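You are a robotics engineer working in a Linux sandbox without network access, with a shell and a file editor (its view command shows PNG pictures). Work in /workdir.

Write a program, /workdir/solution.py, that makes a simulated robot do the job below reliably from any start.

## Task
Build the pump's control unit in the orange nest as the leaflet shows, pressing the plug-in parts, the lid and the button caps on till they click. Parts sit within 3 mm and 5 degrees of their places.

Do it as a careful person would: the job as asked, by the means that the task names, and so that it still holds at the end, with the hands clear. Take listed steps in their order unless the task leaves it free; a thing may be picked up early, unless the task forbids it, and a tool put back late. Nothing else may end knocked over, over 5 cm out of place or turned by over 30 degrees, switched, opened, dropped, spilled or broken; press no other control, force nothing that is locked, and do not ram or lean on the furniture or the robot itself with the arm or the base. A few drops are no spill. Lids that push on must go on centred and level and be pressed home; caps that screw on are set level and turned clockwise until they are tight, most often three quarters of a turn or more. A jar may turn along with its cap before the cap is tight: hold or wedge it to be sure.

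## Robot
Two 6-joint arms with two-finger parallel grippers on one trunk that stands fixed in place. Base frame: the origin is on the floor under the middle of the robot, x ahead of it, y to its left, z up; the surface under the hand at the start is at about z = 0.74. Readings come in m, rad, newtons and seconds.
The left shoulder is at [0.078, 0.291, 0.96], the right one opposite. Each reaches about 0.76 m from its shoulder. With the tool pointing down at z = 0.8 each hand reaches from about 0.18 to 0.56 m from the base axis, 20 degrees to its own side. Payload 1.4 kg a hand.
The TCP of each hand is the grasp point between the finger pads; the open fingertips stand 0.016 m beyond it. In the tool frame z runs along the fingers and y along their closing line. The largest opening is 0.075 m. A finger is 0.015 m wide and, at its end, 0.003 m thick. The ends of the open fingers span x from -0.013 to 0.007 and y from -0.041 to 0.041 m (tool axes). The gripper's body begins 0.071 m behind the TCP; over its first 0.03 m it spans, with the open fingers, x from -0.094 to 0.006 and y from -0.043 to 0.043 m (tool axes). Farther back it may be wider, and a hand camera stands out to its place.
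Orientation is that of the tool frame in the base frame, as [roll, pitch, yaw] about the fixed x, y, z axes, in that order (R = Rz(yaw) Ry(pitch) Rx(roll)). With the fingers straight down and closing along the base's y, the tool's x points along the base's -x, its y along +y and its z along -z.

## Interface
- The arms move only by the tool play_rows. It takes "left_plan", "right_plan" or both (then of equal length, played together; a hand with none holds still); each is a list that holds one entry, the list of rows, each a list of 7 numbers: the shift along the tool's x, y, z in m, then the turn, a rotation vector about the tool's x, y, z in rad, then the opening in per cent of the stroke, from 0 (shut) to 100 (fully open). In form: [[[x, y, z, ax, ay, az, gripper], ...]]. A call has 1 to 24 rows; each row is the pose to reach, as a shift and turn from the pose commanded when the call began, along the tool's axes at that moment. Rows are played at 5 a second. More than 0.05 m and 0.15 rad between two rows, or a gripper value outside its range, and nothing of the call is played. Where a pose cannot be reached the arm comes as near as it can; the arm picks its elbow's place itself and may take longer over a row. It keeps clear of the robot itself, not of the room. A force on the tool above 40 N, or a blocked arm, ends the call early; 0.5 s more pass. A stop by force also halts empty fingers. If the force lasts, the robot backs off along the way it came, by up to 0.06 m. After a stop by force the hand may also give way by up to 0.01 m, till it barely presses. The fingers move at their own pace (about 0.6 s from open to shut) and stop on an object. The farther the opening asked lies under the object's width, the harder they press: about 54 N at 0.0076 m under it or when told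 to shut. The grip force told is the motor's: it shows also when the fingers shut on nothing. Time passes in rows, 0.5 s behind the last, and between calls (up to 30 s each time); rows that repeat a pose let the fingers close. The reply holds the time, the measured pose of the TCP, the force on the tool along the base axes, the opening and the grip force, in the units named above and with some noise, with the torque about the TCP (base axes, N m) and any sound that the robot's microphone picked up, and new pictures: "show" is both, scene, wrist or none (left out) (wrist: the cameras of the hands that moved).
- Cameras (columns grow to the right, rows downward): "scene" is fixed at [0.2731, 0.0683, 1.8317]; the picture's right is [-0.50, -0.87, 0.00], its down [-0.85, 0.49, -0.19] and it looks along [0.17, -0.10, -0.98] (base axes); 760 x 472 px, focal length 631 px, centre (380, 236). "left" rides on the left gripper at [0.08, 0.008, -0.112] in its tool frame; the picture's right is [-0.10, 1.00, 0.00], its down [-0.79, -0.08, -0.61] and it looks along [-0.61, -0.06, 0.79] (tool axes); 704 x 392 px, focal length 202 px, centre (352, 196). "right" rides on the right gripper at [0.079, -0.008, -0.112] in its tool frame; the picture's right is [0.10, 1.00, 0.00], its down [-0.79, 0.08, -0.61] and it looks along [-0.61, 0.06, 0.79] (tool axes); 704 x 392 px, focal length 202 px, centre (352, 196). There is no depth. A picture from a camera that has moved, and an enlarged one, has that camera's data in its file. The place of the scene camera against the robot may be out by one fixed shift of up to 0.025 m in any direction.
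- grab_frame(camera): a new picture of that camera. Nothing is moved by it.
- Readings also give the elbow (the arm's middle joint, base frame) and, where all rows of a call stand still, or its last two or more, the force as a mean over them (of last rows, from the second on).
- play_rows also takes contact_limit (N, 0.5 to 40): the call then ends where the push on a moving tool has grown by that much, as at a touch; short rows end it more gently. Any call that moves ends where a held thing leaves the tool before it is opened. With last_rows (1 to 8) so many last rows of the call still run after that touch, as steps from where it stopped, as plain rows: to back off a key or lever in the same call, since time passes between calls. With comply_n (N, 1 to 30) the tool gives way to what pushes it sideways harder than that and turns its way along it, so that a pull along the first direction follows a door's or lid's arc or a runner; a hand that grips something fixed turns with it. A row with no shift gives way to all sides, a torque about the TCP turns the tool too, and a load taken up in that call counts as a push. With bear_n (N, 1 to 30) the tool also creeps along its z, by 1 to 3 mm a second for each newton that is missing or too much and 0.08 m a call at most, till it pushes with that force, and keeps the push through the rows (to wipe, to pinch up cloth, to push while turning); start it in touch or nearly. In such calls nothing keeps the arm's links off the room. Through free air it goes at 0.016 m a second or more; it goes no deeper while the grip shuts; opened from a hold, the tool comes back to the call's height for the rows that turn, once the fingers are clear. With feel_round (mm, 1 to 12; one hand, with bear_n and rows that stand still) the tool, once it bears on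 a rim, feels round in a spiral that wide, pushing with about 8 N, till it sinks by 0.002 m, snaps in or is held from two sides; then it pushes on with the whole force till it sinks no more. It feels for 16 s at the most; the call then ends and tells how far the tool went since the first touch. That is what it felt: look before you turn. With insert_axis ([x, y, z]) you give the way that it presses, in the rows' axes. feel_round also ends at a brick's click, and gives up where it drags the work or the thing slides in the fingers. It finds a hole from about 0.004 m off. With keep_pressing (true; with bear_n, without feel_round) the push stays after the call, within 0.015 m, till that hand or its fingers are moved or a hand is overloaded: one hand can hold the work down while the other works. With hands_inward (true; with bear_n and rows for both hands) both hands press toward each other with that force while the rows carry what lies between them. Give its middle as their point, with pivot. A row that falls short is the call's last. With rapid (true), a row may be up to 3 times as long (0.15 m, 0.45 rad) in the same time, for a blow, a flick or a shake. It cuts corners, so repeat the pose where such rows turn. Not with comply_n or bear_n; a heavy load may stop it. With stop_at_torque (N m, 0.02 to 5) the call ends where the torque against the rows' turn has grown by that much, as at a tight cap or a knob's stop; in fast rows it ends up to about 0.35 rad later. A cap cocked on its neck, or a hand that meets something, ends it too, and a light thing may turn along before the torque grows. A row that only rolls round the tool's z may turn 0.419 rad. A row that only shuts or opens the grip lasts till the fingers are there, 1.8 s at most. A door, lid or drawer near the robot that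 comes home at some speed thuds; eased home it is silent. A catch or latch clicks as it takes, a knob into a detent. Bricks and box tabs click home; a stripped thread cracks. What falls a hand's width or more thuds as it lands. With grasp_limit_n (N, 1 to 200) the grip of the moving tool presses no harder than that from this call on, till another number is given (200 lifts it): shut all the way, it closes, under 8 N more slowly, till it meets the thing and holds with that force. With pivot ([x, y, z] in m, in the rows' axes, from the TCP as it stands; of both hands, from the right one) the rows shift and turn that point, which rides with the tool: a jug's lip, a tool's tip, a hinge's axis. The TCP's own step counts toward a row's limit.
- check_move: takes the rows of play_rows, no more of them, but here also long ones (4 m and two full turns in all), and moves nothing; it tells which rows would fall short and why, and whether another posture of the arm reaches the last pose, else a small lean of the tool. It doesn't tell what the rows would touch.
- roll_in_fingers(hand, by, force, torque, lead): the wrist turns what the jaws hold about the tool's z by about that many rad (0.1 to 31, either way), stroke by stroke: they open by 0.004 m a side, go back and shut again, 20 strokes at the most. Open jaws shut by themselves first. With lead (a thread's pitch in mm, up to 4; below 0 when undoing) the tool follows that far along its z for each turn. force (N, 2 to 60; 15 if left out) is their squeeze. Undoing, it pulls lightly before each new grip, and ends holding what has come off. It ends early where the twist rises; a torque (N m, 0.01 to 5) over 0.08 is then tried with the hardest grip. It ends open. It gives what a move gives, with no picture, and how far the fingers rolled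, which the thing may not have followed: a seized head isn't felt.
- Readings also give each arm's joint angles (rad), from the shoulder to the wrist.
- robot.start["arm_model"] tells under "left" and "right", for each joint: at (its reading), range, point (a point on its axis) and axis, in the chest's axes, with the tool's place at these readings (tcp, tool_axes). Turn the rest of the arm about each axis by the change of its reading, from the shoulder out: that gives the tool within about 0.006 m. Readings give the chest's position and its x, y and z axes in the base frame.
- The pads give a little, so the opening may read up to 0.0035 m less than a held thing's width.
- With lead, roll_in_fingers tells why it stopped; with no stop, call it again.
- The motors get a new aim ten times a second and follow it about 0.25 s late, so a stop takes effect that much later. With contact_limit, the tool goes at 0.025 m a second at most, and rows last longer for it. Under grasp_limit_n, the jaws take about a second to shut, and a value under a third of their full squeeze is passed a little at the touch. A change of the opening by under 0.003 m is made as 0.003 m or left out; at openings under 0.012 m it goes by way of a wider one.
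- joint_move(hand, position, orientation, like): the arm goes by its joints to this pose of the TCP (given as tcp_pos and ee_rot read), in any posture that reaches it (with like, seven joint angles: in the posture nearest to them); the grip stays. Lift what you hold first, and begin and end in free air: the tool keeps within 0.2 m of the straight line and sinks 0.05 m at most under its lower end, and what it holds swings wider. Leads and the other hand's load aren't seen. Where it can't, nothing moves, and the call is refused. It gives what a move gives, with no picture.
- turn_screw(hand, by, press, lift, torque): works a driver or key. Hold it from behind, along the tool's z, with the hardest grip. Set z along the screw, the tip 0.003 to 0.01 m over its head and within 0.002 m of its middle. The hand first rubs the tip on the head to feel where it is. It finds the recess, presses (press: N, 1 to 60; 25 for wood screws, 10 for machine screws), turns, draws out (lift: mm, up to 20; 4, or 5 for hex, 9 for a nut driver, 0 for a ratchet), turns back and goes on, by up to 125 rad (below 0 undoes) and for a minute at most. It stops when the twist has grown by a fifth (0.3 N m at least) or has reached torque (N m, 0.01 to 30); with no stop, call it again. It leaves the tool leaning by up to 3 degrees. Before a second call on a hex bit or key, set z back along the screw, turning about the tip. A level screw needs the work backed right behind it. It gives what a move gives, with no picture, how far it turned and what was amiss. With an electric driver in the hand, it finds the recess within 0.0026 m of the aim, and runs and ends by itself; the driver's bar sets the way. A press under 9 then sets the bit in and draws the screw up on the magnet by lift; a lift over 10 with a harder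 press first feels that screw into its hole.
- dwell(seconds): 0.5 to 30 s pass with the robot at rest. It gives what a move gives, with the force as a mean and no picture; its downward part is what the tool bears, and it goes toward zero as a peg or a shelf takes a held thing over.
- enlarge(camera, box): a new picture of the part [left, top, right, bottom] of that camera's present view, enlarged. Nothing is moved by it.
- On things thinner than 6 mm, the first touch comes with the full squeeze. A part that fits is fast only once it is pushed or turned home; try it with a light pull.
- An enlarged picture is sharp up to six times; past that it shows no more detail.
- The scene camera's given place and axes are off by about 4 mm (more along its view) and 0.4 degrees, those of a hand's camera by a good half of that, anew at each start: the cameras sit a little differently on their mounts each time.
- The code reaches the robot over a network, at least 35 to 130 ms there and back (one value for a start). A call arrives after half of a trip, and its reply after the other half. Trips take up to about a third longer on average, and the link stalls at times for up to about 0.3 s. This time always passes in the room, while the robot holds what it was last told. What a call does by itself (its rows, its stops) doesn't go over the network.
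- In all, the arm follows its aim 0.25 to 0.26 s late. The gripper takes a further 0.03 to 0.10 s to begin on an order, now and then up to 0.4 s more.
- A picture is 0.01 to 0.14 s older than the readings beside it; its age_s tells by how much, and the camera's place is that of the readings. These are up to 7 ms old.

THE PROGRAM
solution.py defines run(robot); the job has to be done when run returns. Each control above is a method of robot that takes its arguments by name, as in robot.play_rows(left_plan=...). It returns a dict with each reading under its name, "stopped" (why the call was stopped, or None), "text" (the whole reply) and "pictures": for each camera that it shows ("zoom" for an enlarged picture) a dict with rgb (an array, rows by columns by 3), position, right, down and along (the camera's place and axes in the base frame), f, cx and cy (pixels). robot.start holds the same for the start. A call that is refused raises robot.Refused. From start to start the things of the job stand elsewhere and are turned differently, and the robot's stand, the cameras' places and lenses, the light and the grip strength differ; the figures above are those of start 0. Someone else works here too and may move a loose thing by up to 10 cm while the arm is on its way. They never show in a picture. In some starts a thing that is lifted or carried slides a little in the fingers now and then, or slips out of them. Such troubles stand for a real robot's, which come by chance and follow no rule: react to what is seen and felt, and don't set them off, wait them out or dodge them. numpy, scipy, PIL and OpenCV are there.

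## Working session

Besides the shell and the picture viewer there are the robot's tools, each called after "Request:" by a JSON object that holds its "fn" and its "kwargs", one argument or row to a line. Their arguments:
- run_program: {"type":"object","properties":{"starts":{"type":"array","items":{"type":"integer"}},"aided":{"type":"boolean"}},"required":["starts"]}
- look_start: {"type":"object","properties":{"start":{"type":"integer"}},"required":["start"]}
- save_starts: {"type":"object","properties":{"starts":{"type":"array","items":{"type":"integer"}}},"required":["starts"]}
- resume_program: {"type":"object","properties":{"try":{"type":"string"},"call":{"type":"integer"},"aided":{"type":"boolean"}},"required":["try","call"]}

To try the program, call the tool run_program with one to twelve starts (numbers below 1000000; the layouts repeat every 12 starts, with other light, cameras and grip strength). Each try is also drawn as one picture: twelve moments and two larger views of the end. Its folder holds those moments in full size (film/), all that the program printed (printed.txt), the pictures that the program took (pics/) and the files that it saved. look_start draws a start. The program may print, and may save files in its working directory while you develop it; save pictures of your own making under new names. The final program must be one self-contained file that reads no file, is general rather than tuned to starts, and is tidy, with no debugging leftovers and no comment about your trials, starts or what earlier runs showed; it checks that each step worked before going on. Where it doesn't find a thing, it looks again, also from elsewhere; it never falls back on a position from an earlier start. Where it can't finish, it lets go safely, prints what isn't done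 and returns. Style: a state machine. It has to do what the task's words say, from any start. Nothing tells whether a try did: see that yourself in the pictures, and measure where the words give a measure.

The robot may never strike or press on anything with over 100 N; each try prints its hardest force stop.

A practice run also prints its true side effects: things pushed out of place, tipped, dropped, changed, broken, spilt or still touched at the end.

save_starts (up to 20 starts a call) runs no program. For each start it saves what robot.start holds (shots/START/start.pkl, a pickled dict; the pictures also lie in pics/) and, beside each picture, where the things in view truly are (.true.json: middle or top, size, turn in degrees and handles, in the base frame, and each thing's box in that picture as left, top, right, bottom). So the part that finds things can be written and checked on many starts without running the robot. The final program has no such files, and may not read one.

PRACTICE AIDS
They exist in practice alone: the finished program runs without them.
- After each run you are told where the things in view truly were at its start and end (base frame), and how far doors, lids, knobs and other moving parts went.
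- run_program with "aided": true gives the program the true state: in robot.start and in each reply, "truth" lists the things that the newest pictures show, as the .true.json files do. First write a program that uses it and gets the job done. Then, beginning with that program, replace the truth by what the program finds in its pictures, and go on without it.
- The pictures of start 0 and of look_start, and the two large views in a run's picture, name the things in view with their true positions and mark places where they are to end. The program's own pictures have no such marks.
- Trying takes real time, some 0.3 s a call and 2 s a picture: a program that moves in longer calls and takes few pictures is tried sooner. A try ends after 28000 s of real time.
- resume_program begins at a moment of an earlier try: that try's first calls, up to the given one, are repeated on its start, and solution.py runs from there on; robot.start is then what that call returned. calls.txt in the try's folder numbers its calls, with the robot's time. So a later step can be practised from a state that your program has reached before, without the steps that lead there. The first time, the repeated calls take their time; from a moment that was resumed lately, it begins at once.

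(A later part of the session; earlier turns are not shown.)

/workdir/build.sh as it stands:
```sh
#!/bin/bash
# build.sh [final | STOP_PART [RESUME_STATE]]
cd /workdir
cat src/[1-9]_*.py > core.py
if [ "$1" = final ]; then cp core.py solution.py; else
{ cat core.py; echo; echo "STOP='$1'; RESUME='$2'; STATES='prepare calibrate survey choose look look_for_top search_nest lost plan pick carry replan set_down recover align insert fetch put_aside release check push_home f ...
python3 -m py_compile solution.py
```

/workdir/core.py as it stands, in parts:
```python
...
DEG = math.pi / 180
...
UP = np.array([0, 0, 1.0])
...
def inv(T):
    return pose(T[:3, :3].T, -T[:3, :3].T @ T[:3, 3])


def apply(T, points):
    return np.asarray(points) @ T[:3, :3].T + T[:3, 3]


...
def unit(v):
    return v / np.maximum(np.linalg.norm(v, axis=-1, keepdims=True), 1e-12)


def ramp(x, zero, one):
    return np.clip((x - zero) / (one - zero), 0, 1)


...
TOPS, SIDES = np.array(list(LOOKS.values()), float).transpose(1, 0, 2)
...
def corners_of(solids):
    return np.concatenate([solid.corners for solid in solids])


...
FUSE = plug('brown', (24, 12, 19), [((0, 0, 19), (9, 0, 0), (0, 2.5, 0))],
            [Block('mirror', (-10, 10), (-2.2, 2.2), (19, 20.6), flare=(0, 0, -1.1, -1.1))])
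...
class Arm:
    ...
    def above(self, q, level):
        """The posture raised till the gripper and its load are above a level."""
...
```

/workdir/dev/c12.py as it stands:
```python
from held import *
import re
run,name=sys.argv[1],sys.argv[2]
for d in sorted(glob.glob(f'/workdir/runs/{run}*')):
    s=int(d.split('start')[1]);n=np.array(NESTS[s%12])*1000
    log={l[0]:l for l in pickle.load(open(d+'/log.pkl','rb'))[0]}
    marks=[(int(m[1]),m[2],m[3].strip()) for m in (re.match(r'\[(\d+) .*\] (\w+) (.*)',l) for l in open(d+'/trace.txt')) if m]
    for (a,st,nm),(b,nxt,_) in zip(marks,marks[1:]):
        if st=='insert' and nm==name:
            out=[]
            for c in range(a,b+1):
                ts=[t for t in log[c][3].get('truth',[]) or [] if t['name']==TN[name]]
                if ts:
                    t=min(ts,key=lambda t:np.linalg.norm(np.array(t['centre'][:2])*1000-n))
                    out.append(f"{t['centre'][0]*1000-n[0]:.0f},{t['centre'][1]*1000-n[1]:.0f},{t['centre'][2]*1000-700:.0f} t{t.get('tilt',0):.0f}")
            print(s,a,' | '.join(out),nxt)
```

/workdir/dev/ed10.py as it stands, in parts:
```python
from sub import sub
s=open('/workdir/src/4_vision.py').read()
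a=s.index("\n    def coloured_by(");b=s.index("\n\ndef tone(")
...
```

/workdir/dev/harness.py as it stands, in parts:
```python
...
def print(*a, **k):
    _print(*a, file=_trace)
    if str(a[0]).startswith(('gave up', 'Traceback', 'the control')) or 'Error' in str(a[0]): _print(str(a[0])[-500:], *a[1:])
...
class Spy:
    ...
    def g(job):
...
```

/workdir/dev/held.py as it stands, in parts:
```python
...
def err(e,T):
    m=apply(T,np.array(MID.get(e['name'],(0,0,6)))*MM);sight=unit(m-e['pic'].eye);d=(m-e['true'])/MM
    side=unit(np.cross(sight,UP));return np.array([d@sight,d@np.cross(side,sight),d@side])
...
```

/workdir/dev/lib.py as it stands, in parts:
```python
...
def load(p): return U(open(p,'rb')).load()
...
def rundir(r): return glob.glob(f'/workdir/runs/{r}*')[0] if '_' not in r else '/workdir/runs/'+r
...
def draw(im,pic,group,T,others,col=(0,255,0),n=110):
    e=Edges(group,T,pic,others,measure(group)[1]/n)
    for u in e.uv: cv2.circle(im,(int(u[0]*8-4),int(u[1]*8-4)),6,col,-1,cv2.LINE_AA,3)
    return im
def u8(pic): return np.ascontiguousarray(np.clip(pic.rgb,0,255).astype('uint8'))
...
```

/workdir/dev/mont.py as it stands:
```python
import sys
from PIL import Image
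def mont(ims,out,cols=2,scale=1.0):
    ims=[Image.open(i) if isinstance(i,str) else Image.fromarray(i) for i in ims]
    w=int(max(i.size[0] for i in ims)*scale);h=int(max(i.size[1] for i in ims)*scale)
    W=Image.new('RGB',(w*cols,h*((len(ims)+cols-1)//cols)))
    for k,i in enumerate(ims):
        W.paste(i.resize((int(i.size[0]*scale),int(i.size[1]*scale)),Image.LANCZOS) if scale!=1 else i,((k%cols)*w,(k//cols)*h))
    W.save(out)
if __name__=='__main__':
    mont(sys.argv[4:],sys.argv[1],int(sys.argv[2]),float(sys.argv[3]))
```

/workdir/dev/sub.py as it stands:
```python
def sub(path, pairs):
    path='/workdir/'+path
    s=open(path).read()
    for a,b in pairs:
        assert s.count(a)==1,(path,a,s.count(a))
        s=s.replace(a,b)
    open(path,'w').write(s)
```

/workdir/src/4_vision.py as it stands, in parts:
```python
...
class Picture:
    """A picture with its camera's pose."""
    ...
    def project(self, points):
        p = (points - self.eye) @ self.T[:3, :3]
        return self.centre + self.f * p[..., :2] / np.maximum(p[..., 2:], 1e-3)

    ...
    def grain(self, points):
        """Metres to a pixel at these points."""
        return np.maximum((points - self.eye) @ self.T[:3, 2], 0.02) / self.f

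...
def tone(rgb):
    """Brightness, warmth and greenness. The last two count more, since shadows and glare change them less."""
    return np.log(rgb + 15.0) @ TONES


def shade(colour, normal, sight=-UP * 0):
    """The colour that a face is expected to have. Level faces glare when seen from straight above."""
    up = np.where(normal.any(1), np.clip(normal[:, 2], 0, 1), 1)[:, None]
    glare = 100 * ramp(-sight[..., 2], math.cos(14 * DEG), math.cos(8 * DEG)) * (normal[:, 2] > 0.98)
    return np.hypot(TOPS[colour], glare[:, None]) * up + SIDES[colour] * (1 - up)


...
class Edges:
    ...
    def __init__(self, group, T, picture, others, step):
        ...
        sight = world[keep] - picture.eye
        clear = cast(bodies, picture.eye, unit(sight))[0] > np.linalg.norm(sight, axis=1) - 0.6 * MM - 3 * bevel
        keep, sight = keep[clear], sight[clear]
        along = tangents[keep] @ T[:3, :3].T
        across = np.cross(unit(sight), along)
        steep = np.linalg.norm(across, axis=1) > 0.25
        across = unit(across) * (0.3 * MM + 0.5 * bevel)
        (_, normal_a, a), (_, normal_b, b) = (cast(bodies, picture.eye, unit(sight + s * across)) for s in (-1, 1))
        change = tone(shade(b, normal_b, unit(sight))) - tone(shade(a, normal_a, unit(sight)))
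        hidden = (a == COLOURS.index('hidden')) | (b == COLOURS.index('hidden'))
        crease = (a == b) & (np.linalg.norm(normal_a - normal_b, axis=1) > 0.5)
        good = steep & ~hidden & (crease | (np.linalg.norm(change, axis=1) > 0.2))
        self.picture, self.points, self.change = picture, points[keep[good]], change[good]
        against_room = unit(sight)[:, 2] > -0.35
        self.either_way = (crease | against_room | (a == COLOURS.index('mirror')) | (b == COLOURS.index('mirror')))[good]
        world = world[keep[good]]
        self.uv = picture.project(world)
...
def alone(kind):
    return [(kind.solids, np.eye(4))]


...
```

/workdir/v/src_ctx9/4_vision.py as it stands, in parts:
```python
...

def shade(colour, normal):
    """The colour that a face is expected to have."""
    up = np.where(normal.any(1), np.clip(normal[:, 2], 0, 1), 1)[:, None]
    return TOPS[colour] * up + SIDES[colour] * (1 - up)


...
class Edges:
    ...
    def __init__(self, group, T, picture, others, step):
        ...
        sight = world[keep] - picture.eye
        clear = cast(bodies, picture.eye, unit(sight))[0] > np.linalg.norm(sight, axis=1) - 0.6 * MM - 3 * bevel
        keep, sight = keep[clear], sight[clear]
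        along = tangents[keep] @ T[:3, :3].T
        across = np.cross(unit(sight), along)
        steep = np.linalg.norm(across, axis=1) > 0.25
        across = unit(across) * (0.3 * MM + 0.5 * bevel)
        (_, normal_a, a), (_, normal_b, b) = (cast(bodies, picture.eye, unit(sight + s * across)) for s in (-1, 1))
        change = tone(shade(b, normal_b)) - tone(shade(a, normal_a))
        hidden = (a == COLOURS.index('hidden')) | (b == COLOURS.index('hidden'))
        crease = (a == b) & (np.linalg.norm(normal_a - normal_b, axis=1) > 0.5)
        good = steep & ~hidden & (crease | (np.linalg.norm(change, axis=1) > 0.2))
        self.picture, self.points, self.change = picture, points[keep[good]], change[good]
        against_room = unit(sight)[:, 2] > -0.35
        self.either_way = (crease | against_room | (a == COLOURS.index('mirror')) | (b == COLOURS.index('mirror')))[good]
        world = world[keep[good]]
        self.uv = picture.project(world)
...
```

```bash
cd /workdir/dev && cat > e.py <<'E'
from sub import sub
sub('src/4_vision.py',[
('''def shade(colour, normal, sight=-UP * 0):
    """The colour that a face is expected to have. Level faces glare when seen from straight above."""
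    up = np.where(normal.any(1), np.clip(normal[:, 2], 0, 1), 1)[:, None]
    glare = 100 * ramp(-sight[..., 2], math.cos(14 * DEG), math.cos(8 * DEG)) * (normal[:, 2] > 0.98)
    return np.hypot(TOPS[colour], glare[:, None]) * up + SIDES[colour] * (1 - up)
''','''def shade(colour, normal):
    """The colour that a face is expected to have."""
    up = np.where(normal.any(1), np.clip(normal[:, 2], 0, 1), 1)[:, None]
    return TOPS[colour] * up + SIDES[colour] * (1 - up)
'''),
('change = tone(shade(b, normal_b, unit(sight))) - tone(shade(a, normal_a, unit(sight)))','change = tone(shade(b, normal_b)) - tone(shade(a, normal_a))'),
])
E
python3 e.py; cd ..; ./build.sh; W=420 dev/tr.sh 027_start66 640 830 | sed 's/pressed [0-9]*; //g'; W=420 dev/tr.sh 027_start68 490 655 | sed 's/pressed [0-9]*; //g'; cd dev; python3 c12.py 027_start66 'fuse carrier' 2>&1 | tail -20 | cut -c1-200
```

```text
|640 set_down, 647 plan; right w=12 [328 59 768] tilt -5 q [48 59 66 57 5 -50] -> SEAT [530 -95 787] tilt -5 q [17 57 64 55 6 -109]
647 pick, 660 carry, 663 align; off [-9.0 11.6 0.2] [3.7 0.9 0.7] gap 29.5; off [-0.8 0.5 0.0] [0.2 0.7 -0.8] gap 5.7; off [-0.2 0.8 0.] [-0.0 0.2 -0.3] gap 4.9; off [0.4 1.2 0.] [0.1 0.0 0.2] gap 6.7; off [-1.3 -0.9 0.0] [-0. 0.1 -0.3] gap 6.3; off [0.2 0.4 -0.] [-0.0 0.2 -0.0] gap 5.0
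686 insert; lowered [0.5 2.7 -0.3] [0.5 0.4 0.1]; borne [-3.2 3.4 -4.6] [0.7 0.8 -0.1]; seen [-1.8 3.0 -0.0] [0.4 0.5 -0.0]
693 align; off [-2.3 6.5 -0.0] [1.2 0.1 -0.1] gap 0.6; off [-2.0 1.5 0.0] [0.0 0.3 0.0] gap 4.9; off [0.8 1.0 -0.] [-0.7 0.2 0.4] gap 5.6; off [1.4 -0.6 0.] [-0.6 -0.2 0.0] gap 5.5; off [-1.3 -0.0 0.0] [-0.6 0.1 -0.5] gap 3.7; off [2.0 0.2 -0.] [-0.4 0.1 0.1] gap 7.0; off [-0.5 1.0 -0.] [0.0 0.0 0.1] gap 4.7
746 insert; lowered [-1.7 2.3 2.1] [0.1 0.0 0.0]; borne [-5.9 5.7 -5.9] [1.4 0.5 -0.1]; seen [-2.5 6.4 -1.0] [1.3 -0.8 -0.3]
753 align; off [-2.5 8.2 -0.0] [2.1 -0.4 -0.3] gap -3.3; off [-1.7 0.2 0.0] [1.1 0.6 -0.0] gap 5.8; off [-0.4 1.7 -0.0] [0.4 0.4 0.0] gap 5.1; off [0.5 0.7 0.0] [0.5 0.1 -0.1] gap 7.8
782 insert; lowered [-1.2 3.1 0.0] [1.1 0.2 -0.1]; borne [-3.4 3.7 -4.3] [1.3 0.6 -0.1]; seen [-0.8 3.7 0.5] [1.2 0.0 -0.1]
789 align; off [-2.2 5.8 -0.0] [2.0 0. -0.1] gap -1.8; off [-0.0 0.6 0.0] [0.1 0.1 0.2] gap 8.6; off [-1.2 -0.1 0.0] [0.4 0.1 -0.2] gap 6.1; off [-0.3 0.4 0.] [0.4 0.3 -0.5] gap 5.4
811 insert; lowered [-0.0 3.6 0.3] [0.9 0.4 -0.4]; borne [-1.3 5.1 -4.3] [1.3 0.8 -0.2]; seen [3.6 4.9 10.6] [1.1 2.0 -0.6]
818 align, 819 carry, 822 align; off [-0.8 15.6 0.4] [4.8 1.3 0.4] gap 38.3; off [-0.6 -0.3 0.0] [-0.0 -0.4 -0.0] gap 4.3; off [-0.4 0.3 0.] [0.6 0.3 0.2] gap 4.1|
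|490 plan; right w=24 [341 -9 767] tilt 35 q [41 31 121 2 25 42] -> SEAT [575 5 786] tilt 35 q [35 64 54 29 -20 -31]
490 pick, 502 carry, 505 align; off [-3.5 10.2 0.3] [2.7 1.7 0.1] gap 43.6; off [-1.6 0.1 -0.] [-0.4 0.4 -0.3] gap 5.4; off [-1.5 1.5 -0.0] [0.7 0.1 -0.0] gap 0.9; off [-0.2 0.5 -0.] [-0.1 0.0 0.2] gap 7.0
544 insert; lowered [-1.5 0.9 4.5] [-0.1 0.0 0.2]; borne [1.1 7.2 -2.9] [0.2 0.4 1.0]; seen [-1.2 0.9 5.6] [0.4 0.4 0.2]
551 align; off [-2.8 3.0 -0.0] [1.4 0.9 0.2] gap -1.6; off [-0.4 0.5 -0.0] [-0.2 -0.0 -0.0] gap 4.0; off [0.9 2.6 -0.0] [0.3 -0.1 0.3] gap 5.4; off [-0.8 1.3 -0.0] [-1.4 -0.3 0.1] gap 2.9; off [0.7 2.3 -0.0] [-0.4 -0.8 0.1] gap 4.5; off [-1.1 -0.8 0.0] [-0.3 -0.1 -0.2] gap 6.1; off [-0.2 1.6 -0.0] [0.4 -0.0 -0.2] gap 3.5
596 align; off [1.3 1.4 -0.0] [2. -0.3 0.2] gap 4.2; off [-1.1 -1. 0.0] [-1.1 -0.0 0.] gap 4.9; off [0.6 0.9 -0.0] [-0.1 0.3 0.1] gap 6.0; off [-0.3 0.0 -0.] [-1.2 -0.0 0.] gap 3.9
614 insert; lowered [-1.6 1.1 4.5] [-1.1 -0.0 0.]; borne [0.1 0.9 4.4] [-2.2 0.3 0.3]; seen [-1.1 1.0 6.0] [-0.4 0.2 0.1]
621 align; off [-3.5 5.2 -0.0] [0.3 0.8 0.5] gap -1.3; off [-0.2 0.8 -0.] [0.8 -0.3 0.0] gap 7.4; off [1.2 -0.1 0.0] [-0.3 0.1 -0.0] gap 7.9; off [-0.5 0.4 -0.] [-0.5 0.2 0.2] gap 4.6
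646 insert; lowered [0.4 -0.3 4.2] [-0.7 0.2 0.2]; pressed 19 True; borne [1.0 -0.9 -2.8] [-0.8 0.5 0.2] True
650 release, 654 check|fuse carrier: check [-0.0 0.1 0.0] [-1.3 0.3 0.1] 0.7 True|
66 686 11,-43,87 t1 | 7,-44,76 t2 | 7,-44,76 t2 | 7,-44,76 t1 | 7,-44,76 t1 | 7,-44,76 t1 | 7,-44,76 t1 | 4,-45,83 t2 align
66 746 10,-43,88 t1 | 7,-43,79 t1 | 5,-44,76 t2 | 5,-44,76 t2 | 5,-44,76 t2 | 4,-45,76 t2 | 4,-45,76 t2 | 1,-46,80 t3 align
66 782 11,-42,90 t1 | 7,-43,76 t2 | 7,-43,76 t2 | 7,-43,76 t2 | 7,-43,76 t2 | 7,-43,76 t2 | 7,-43,76 t2 | 4,-44,81 t3 align
66 811 11,-42,87 t1 | 7,-43,76 t2 | 7,-43,76 t2 | 7,-43,76 t2 | 7,-43,76 t2 | 7,-43,76 t2 | 7,-43,76 t2 | 3,-44,80 t3 align
66 841 13,-45,80 t0 | 12,-45,75 t1 | 12,-45,74 t1 | 12,-45,72 t1 | 12,-45,68 t1 release
```

```bash
cd /workdir/dev && cat held.py | head -40; cat > a.py <<'E'
from lib import *
r=sys.argv[1];nm=sys.argv[2];a,b=int(sys.argv[3]),int(sys.argv[4])
log,truth=load(rundir(r)+'/log.pkl');tr={c:t for c,t in truth[nm]}
nest=None
for f in sorted(glob.glob(rundir(r)+'/fit_*.pkl')):
    c=int(f.split('fit_')[1][:4])
    if not a<=c<=b: continue
    pic,fs=load(f)
    H=[x for x in fs if x[7] in('see_held','find_again')];S=[x for x in fs if x[7]=='see_station']
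    if not H or c not in tr: continue
    k=[v for v in vars(core).values() if isinstance(v,Kind) and len(v.solids)==len(H[0][0][0][0]) and np.allclose(v.corners,corners_of(H[0][0][0][0]))][0]
    mid=(k.lo+k.hi)/2
    h=H[0];e0=apply(h[1],mid)-tr[c]['centre'];e1=apply(h[6][0],mid)-tr[c]['centre']
    st=S[0][6][0][:3,3] if S else np.zeros(3)
    print(c,'prior',np.round(e0*1000,1),'fit',np.round(e1*1000,1),round(h[6][1],2),len(H),'station',np.round(st*1000,1),round(S[0][6][1],2) if S else '')
E
cp a.py c28.py; python3 c28.py 027_start66 'fuse carrier' 648 845
```

```text
# dataset of held-part pictures with truth -> v/held_RUN.pkl ; report errors along / across the sight
from lib import *
import re,multiprocessing as mp
NESTS={0:(.52,.1),3:(.52,.1),4:(.52,.1),7:(.52,.1),10:(.52,.1),1:(.52,.05),2:(.52,0),5:(.57,.15),6:(.52,-.05),8:(.57,.05),9:(.52,.15),11:(.52,.15)}
TN={'case':'black case','heat sink':'heat sink','board':'circuit board','capacitor':'capacitor','relay':'relay','fuse carrier':'fuse carrier','display':'number display','lid':'blue lid','red cap':'red button cap','yellow cap':'yellow button cap','first white cap':'white button cap','second white cap':'white button cap'}
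MID={'case':(0,0,9.65),'heat sink':(0,0,16),'board':(0,0,14),'capacitor':(0,0,15),'relay':(0,0,12),'fuse carrier':(0,0,9.6),'display':(0,0,17),'lid':(0,9,23)}
KIND={s[0]:s[1] for s in LEAFLET}
def gather(d):
    s=int(d.split('start')[1]);N=pose(rot('z',-90*DEG),(*NESTS[s%12],0.7484))
    log={l[0]:l[3] for l in pickle.load(open(d+'/log.pkl','rb'))[0]}
    marks=[(int(m[1]),m[2],m[3].strip()) for m in (re.match(r'\[(\d+) .*\] (\w+) (.*)',l) for l in open(d+'/trace.txt')) if m]
    out=[]
    for f in sorted(glob.glob(d+'/fit_*_align.pkl')):
        c=int(os.path.basename(f)[4:8]);name=[m for m in marks if m[0]<c][-1][2]
        c0=[m[0] for m in marks if m[0]<c and m[1]=='carry'][-1]
        pic,fs=load(f);st=[x for x in fs if x[7]=='see_station' and (len(x[0])>1 or name=='case')];h=[x for x in fs if x[7]=='see_held']
        if not st or not h: continue
        S=max(st,key=lambda x:x[6][1])[6][0];T0=h[0][1]
        ts=[apply(S@inv(N),np.array(t['centre'])) for t in log[c].get('truth',[]) if t['name']==TN[name]]
        if not ts: continue
        t=min(ts,key=lambda t:np.linalg.norm(t-T0[:3,3]))
        job=load(f'{d}/state_{c0:04d}.pkl')[0]
        out.append(dict(s=s,c=c,c0=c0,name=name,pic=pic,T0=T0,T=h[0][6][0],share=h[0][6][1],others=h[0][2],axes=h[0][5],true=t,picked=h[0][2][0][1]@job.in_hand if job.in_hand is not None else T0))
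    return out
def err(e,T):
    m=apply(T,np.array(MID.get(e['name'],(0,0,6)))*MM);sight=unit(m-e['pic'].eye);d=(m-e['true'])/MM
    side=unit(np.cross(sight,UP));return np.array([d@sight,d@np.cross(side,sight),d@side])
def group(n): return 'white cap' if 'white' in n else n
def report(D,Ts):
    for n in dict.fromkeys(group(s[0]) for s in LEAFLET):
        E=np.array([[*err(e,T)] for e,T in zip(D,Ts) if group(e['name'])==n])
        if len(E): print(f'{n:13s} n={len(E):3d} median {np.median(E,0)} sd {E.std(0)} depth range {np.percentile(E[:,0],[2,10,90,98])}')
if __name__=='__main__':
    with mp.Pool(2) as p: D=sum(p.map(gather,sorted(glob.glob(f'/workdir/runs/{sys.argv[1]}_*'))),[])
    pickle.dump(D,open(f'/workdir/v/held_{sys.argv[1]}.pkl','wb'))
    print('fitted');report(D,[e['T'] for e in D]);print('as picked');report(D,[e['picked'] for e in D])Traceback (most recent call last):
  File "/workdir/dev/c28.py", line 11, in <module>
    k=[v for v in vars(core).values() if isinstance(v,Kind) and len(v.solids)==len(H[0][0][0][0]) and np.allclose(v.corners,corners_of(H[0][0][0][0]))][0]
                                                                                                      ~~~~~~~~~~~^^^^^^^^^^^^^^^^^^^^^^^^^^^^^^^^^^^^^
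    res = all(isclose(a, b, rtol=rtol, atol=atol, equal_nan=equal_nan))
              ~~~~~~~^^^^^^^^^^^^^^^^^^^^^^^^^^^^^^^^^^^^^^^^^^^^^^^^^
    result = (less_equal(abs(x - y), atol + rtol * abs(y))
                             ~~^~~
ValueError: operands could not be broadcast together with shapes (80,3) (16,3) 
```

```bash
cd /workdir/dev && python3 held.py 027; cat > c28.py <<'E'
from held import *
D=pickle.load(open(f'/workdir/v/held_{sys.argv[1]}.pkl','rb'))
for e in D:
    if e['s']==int(sys.argv[2]) and e['name'].startswith(sys.argv[3]): print(e['c'],'picked',err(e,e['picked']).round(1),'prior',err(e,e['T0']).round(1),'fit',err(e,e['T']).round(1),round(e['share'],2))
E
python3 c28.py 027 66 fuse; python3 c28.py 027 68 fuse | head -8
```

```text
fitted
case          n= 36 median [-0.45  0.04 -0.04] sd [2.98 2.55 2.74] depth range [-2.83 -1.13  5.52  8.61]
heat sink     n= 38 median [ 0.35 -0.03 -0.18] sd [0.52 1.57 0.41] depth range [-1.39 -0.04  0.8   0.91]
board         n= 25 median [-0.7   0.22 -0.13] sd [0.34 0.32 0.57] depth range [-1.12 -1.02 -0.26  0.05]
capacitor     n= 33 median [ 0.75 -0.27  0.05] sd [0.54 0.42 0.28] depth range [-0.02  0.24  1.58  1.67]
relay         n= 33 median [ 0.09 -0.19 -0.17] sd [1.27 0.3  0.4 ] depth range [-2.39 -0.99  1.48  2.92]
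fuse carrier  n= 71 median [ 1.34 -0.54 -0.3 ] sd [3.63 0.47 0.5 ] depth range [-2.94 -0.43  8.35  9.03]
display       n= 60 median [ 0.5  -0.57 -0.15] sd [0.85 0.58 0.66] depth range [-1.25 -0.96  1.24  1.53]
lid           n= 38 median [-1.13 -0.02 -0.05] sd [1.82 0.77 0.58] depth range [-4.97 -3.26 -0.05  3.68]
red cap       n= 29 median [ 0.4   0.09 -0.19] sd [0.78 0.7  0.61] depth range [-0.77 -0.37  1.55  2.07]
yellow cap    n= 28 median [ 0.22 -0.17  0.13] sd [0.51 0.48 0.51] depth range [-0.63 -0.51  0.75  1.11]
white cap     n= 54 median [0.09 0.21 0.25] sd [0.88 0.37 0.72] depth range [-1.3  -0.8   0.92  2.36]
as picked
case          n= 36 median [-1.69  0.62 -0.55] sd [4.47 3.04 2.97] depth range [-5.93 -4.17  8.01  8.71]
heat sink     n= 38 median [ 0.07 -0.45 -0.3 ] sd [0.85 2.33 0.48] depth range [-1.96 -1.72  0.57  0.89]
board         n= 25 median [-0.55 -0.01 -0.26] sd [0.58 0.65 0.62] depth range [-1.1  -1.06  0.49  0.74]
capacitor     n= 33 median [ 0.45 -0.98 -0.18] sd [1.72 0.65 0.32] depth range [-0.87 -0.26  4.62  4.8 ]
relay         n= 33 median [ 1.16 -0.35 -0.29] sd [2.14 0.81 0.4 ] depth range [-6.83 -0.9   2.21  2.52]
fuse carrier  n= 71 median [ 0.83 -0.86 -0.24] sd [1.08 1.61 0.54] depth range [-2.86  0.02  1.9   2.71]
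display       n= 60 median [ 0.56 -1.49 -0.37] sd [1.3  0.76 0.57] depth range [-2.51 -1.3   1.84  1.91]
lid           n= 38 median [-1.02 -0.1  -0.28] sd [1.74 1.1  0.73] depth range [-4.17 -2.51  0.23  3.72]
red cap       n= 29 median [ 2.18 -0.28 -0.54] sd [1.9  0.78 0.76] depth range [-2.78  0.35  4.01  4.34]
yellow cap    n= 28 median [ 1.11 -0.8  -0.03] sd [1.39 0.58 0.49] depth range [-0.86 -0.52  3.    3.46]
white cap     n= 54 median [ 1.95 -0.05  0.03] sd [2.01 0.73 0.7 ] depth range [-2.11 -1.46  4.21  4.5 ]
664 picked [ 0.3 -3.1 -0.4] prior [ 6.8 -0.1 -0.5] fit [ 7.3 -0.1 -0.7] 0.45
669 picked [ 0.7 -3.5 -0.8] prior [ 7.7 -0.6 -0.9] fit [ 8.1 -0.5 -1. ] 0.36
673 picked [ 0.4 -3.7 -1.2] prior [ 7.7 -0.7 -1.3] fit [ 7.7 -0.7 -1.4] 0.34
677 picked [ 0.5 -3.7 -0.5] prior [ 7.8 -0.7 -0.6] fit [ 7.9 -0.7 -0.6] 0.34
683 picked [ 0.1 -3.7 -0.4] prior [ 7.6 -0.7 -0.6] fit [ 7.3 -0.7 -0.6] 0.37
686 picked [ 0.1 -4.2 -0.7] prior [ 7.2 -1.2 -0.9] fit [ 7.3 -1.2 -0.9] 0.35
694 picked [ 0.1 -3.3 -0. ] prior [ 8.3 -0.2 -0.4] fit [ 8.3 -0.4 -0.3] 0.32
708 picked [ 0.  -4.  -0.5] prior [ 8.2 -1.1 -0.5] fit [ 7.6 -1.  -0.4] 0.43
715 picked [ 0.5 -3.3  0.1] prior [ 8.  -0.3  0.2] fit [ 8.3 -0.3  0.1] 0.34
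719 picked [ 0.1 -3.5 -0.6] prior [ 8.  -0.5 -0.6] fit [ 8.2 -0.5 -0.6] 0.35
724 picked [ 0.6 -4.  -0.3] prior [ 8.7 -1.1 -0.3] fit [ 8.8 -1.1 -0.4] 0.36
735 picked [ 0.3 -3.7 -1. ] prior [ 8.6 -0.7 -1.1] fit [ 8.8 -0.7 -1.2] 0.35
746 picked [-0.1 -3.9 -0.7] prior [ 8.4 -1.  -0.9] fit [ 9.  -1.  -0.9] 0.4
754 picked [ 0.2 -3.4  0.4] prior [ 9.3 -0.7 -0.1] fit [ 9.1 -0.7 -0.1] 0.32
769 picked [ 0.1 -3.5 -1.3] prior [ 9.  -0.7 -1.6] fit [ 9.1 -0.7 -1.6] 0.38
775 picked [ 0.5 -3.6 -0.6] prior [ 9.5 -0.7 -0.8] fit [ 8.7 -0.7 -0.8] 0.41
782 picked [ 0.1 -3.5 -0.5] prior [ 8.3 -0.5 -0.7] fit [ 7.9 -0.5 -0.7] 0.36
790 picked [ 0.9 -3.2  0.4] prior [ 8.6 -0.3 -0. ] fit [ 8.7 -0.4 -0.1] 0.32
798 picked [-0.1 -3.1  0.1] prior [ 7.8 -0.1 -0. ] fit [ 7.3 -0.1 -0. ] 0.36
802 picked [ 0.3 -3.7  0. ] prior [ 7.7 -0.8 -0.1] fit [ 7.5 -0.8 -0.2] 0.35
811 picked [-0.3 -3.5 -0.2] prior [ 6.8 -0.5 -0.4] fit [ 7.2 -0.5 -0.4] 0.36
819 picked [ 0.3 -3.3  0.2] prior [-3.   0.5  0.2] fit [-2.6  0.4  0.2] 0.34
823 picked [-3.1  0.5  0.5] prior [-2.4  0.5  0.5] fit [-2.4  0.4  0.6] 0.4
830 picked [-3.3  0.2  0.3] prior [-2.6  0.1  0.4] fit [-0.4 -0.2  0.4] 0.4
841 picked [-2.5  0.2 -0.1] prior [ 0.3 -0.1  0. ] fit [ 0.9 -0.1  0.1] 0.37
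506 picked [0.7 0.3 0.6] prior [ 0.4 -0.3  0.3] fit [ 0.5 -0.2  0.2] 0.6
523 picked [1.4 0.4 0.5] prior [ 1.1 -0.1  0.1] fit [ 1.2 -0.1 -0.1] 0.56
534 picked [0.9 0.1 0.2] prior [ 0.7 -0.5 -0.3] fit [ 1.2 -0.6 -0.3] 0.54
544 picked [ 1.1  0.3 -0. ] prior [ 1.4 -0.4 -0.5] fit [ 1.5 -0.4 -0.6] 0.55
552 picked [ 1.2 -0.4  0. ] prior [ 3.  -1.2 -0.2] fit [ 3.6 -1.3 -0.5] 0.54
561 picked [1.5 0.3 0.8] prior [ 3.8 -0.5  0.3] fit [ 3.8 -0.6  0.4] 0.56
569 picked [1.1 0.1 0.1] prior [ 3.4 -0.8 -0.3] fit [ 2.1 -0.9 -0.3] 0.54
580 picked [1.5 0.5 0.5] prior [ 2.6 -0.5  0.2] fit [ 2.3 -0.3 -0. ] 0.56
```

```bash
cd /workdir/dev && cat crop2.py | head -30; cat > a.py <<'E'
from lib import *
ims=[]
for c in (652,663,669,830):
    f=glob.glob(f'/workdir/runs/027_start66/fit_{c:04d}_*')
    if not f: f=[sorted(g for g in glob.glob('/workdir/runs/027_start66/fit_*') if int(g.split('fit_')[1][:4])>=c-4)[0]]
    pic,fs=load(f[0]);H=[x for x in fs if x[7] in('see_held','find_again','<listcomp>','<genexpr>')]
    print(f[0][-20:],[(x[7],round(x[6][1],2),(apply(inv(H[0][1]),x[6][0][:3,3])*1000).round(1).tolist()) for x in H])
    b=max(H,key=lambda x:x[6][1]);T=b[6][0]
    u=pic.project(apply(T,FUSE.middle));h=int(0.022/pic.grain(apply(T,FUSE.middle)));s=340/(2*h)
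    big=Picture(cv2.warpAffine(u8(pic),np.array([[s,0,170-s*u[0]+.5*s-.5],[0,s,170-s*u[1]+.5*s-.5]]),(340,340),flags=cv2.INTER_CUBIC),pic.T,pic.f*s,*((pic.centre-u)*s+170))
    ims.append(np.vstack([big.rgb.copy(),draw(big.rgb.copy(),big,alone(FUSE),T,b[2],n=50)]))
cv2.imwrite('../v/o.png',np.hstack(ims)[...,::-1])
E
python3 a.py
```

```text
# crop2.py [RUN] CALL ...: enlarged view of the held part, raw | overlay of the first see_held fit
from lib import *
ims=[];r=None
for a in sys.argv[1:]:
    if '_' in a: r=a;continue
    pic,fs=load(fitfile(r,a));f=next(x for x in fs if x[7]=='see_held');T=f[6][0]
    uv=pic.project(apply(T,corners_of(f[0][0][0])));c=(uv.min(0)+uv.max(0))/2;h=np.ptp(uv,axis=0).max()*0.95
    k=350/(2*h);M=np.array([[k,0,175-k*c[0]],[0,k,175-k*c[1]]])
    im=cv2.warpAffine(u8(pic),M,(350,350),flags=cv2.INTER_CUBIC);im2=im.copy()
    for u in Edges(f[0],T,pic,f[2],measure(f[0])[1]/70).uv: cv2.circle(im2,tuple(((u-c)*k+175).astype(int)),1,(0,255,0),-1)
    for u in Edges([(f[2][0][0],np.eye(4))],f[2][0][1],pic,[(f[0][0][0],T)],0.001).uv: cv2.circle(im2,tuple(((u-c)*k+175).astype(int)),1,(255,0,255),-1)
    cv2.putText(im,f'{r[-2:]} {a} {f[6][1]:.2f}',(4,14),0,0.45,(255,255,0),1,cv2.LINE_AA)
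    ims.append(np.hstack([im,im2]))
mont(ims,'/workdir/v/o.png',2,1.0)
66/fit_0652_pick.pkl [('find_again', np.float64(0.24), [1.1, -0.4, 0.1]), ('find_again', np.float64(0.64), [1.3, -5.0, 0.4]), ('find_again', np.float64(0.63), [1.3, -5.0, 0.4])]
6/fit_0663_carry.pkl [('see_held', np.float64(0.32), [-4.1, 0.2, 0.4]), ('see_held', np.float64(0.32), [-0.4, 0.2, 1.3]), ('see_held', np.float64(0.34), [-2.6, 0.3, 4.2]), ('see_held', np.float64(0.27), [6.7, 0.2, 4.1]), ('see_held', np.float64(0.4), [-3.2, 0.2, 1.3]), ('see_held', np.float64(0.4), [-3.4, -0.0, 0.9]), ('see_held', np.float64(0.35), [-2.5, 0.3, 4.4]), ('see_held', np.float64(0.44), [-5.5, -0.6, -4.3])]
6/fit_0669_align.pkl [('see_held', np.float64(0.36), [-0.3, -0.2, -0.3]), ('see_held', np.float64(0.27), [3.0, 0.7, 8.6]), ('see_held', np.float64(0.38), [1.8, 0.4, 4.9]), ('see_held', np.float64(0.28), [10.8, 0.2, 6.4]), ('see_held', np.float64(0.38), [1.8, 0.4, 4.9]), ('see_held', np.float64(0.39), [1.8, 0.3, 4.7]), ('see_held', np.float64(0.38), [2.0, 0.5, 5.2]), ('see_held', np.float64(0.35), [-1.2, -0.3, -2.5])]
6/fit_0830_align.pkl [('see_held', np.float64(0.4), [-0.7, -0.0, -2.0]), ('see_held', np.float64(0.29), [7.2, 0.1, 2.0]), ('see_held', np.float64(0.31), [6.5, 0.1, 2.7]), ('see_held', np.float64(0.4), [-0.9, 0.0, -2.5]), ('see_held', np.float64(0.41), [-0.9, 0.0, -2.5]), ('see_held', np.float64(0.39), [-1.1, -0.1, -2.9]), ('see_held', np.float64(0.39), [4.7, 0.2, 4.7]), ('see_held', np.float64(0.41), [-1.8, -0.4, -3.9])]
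```

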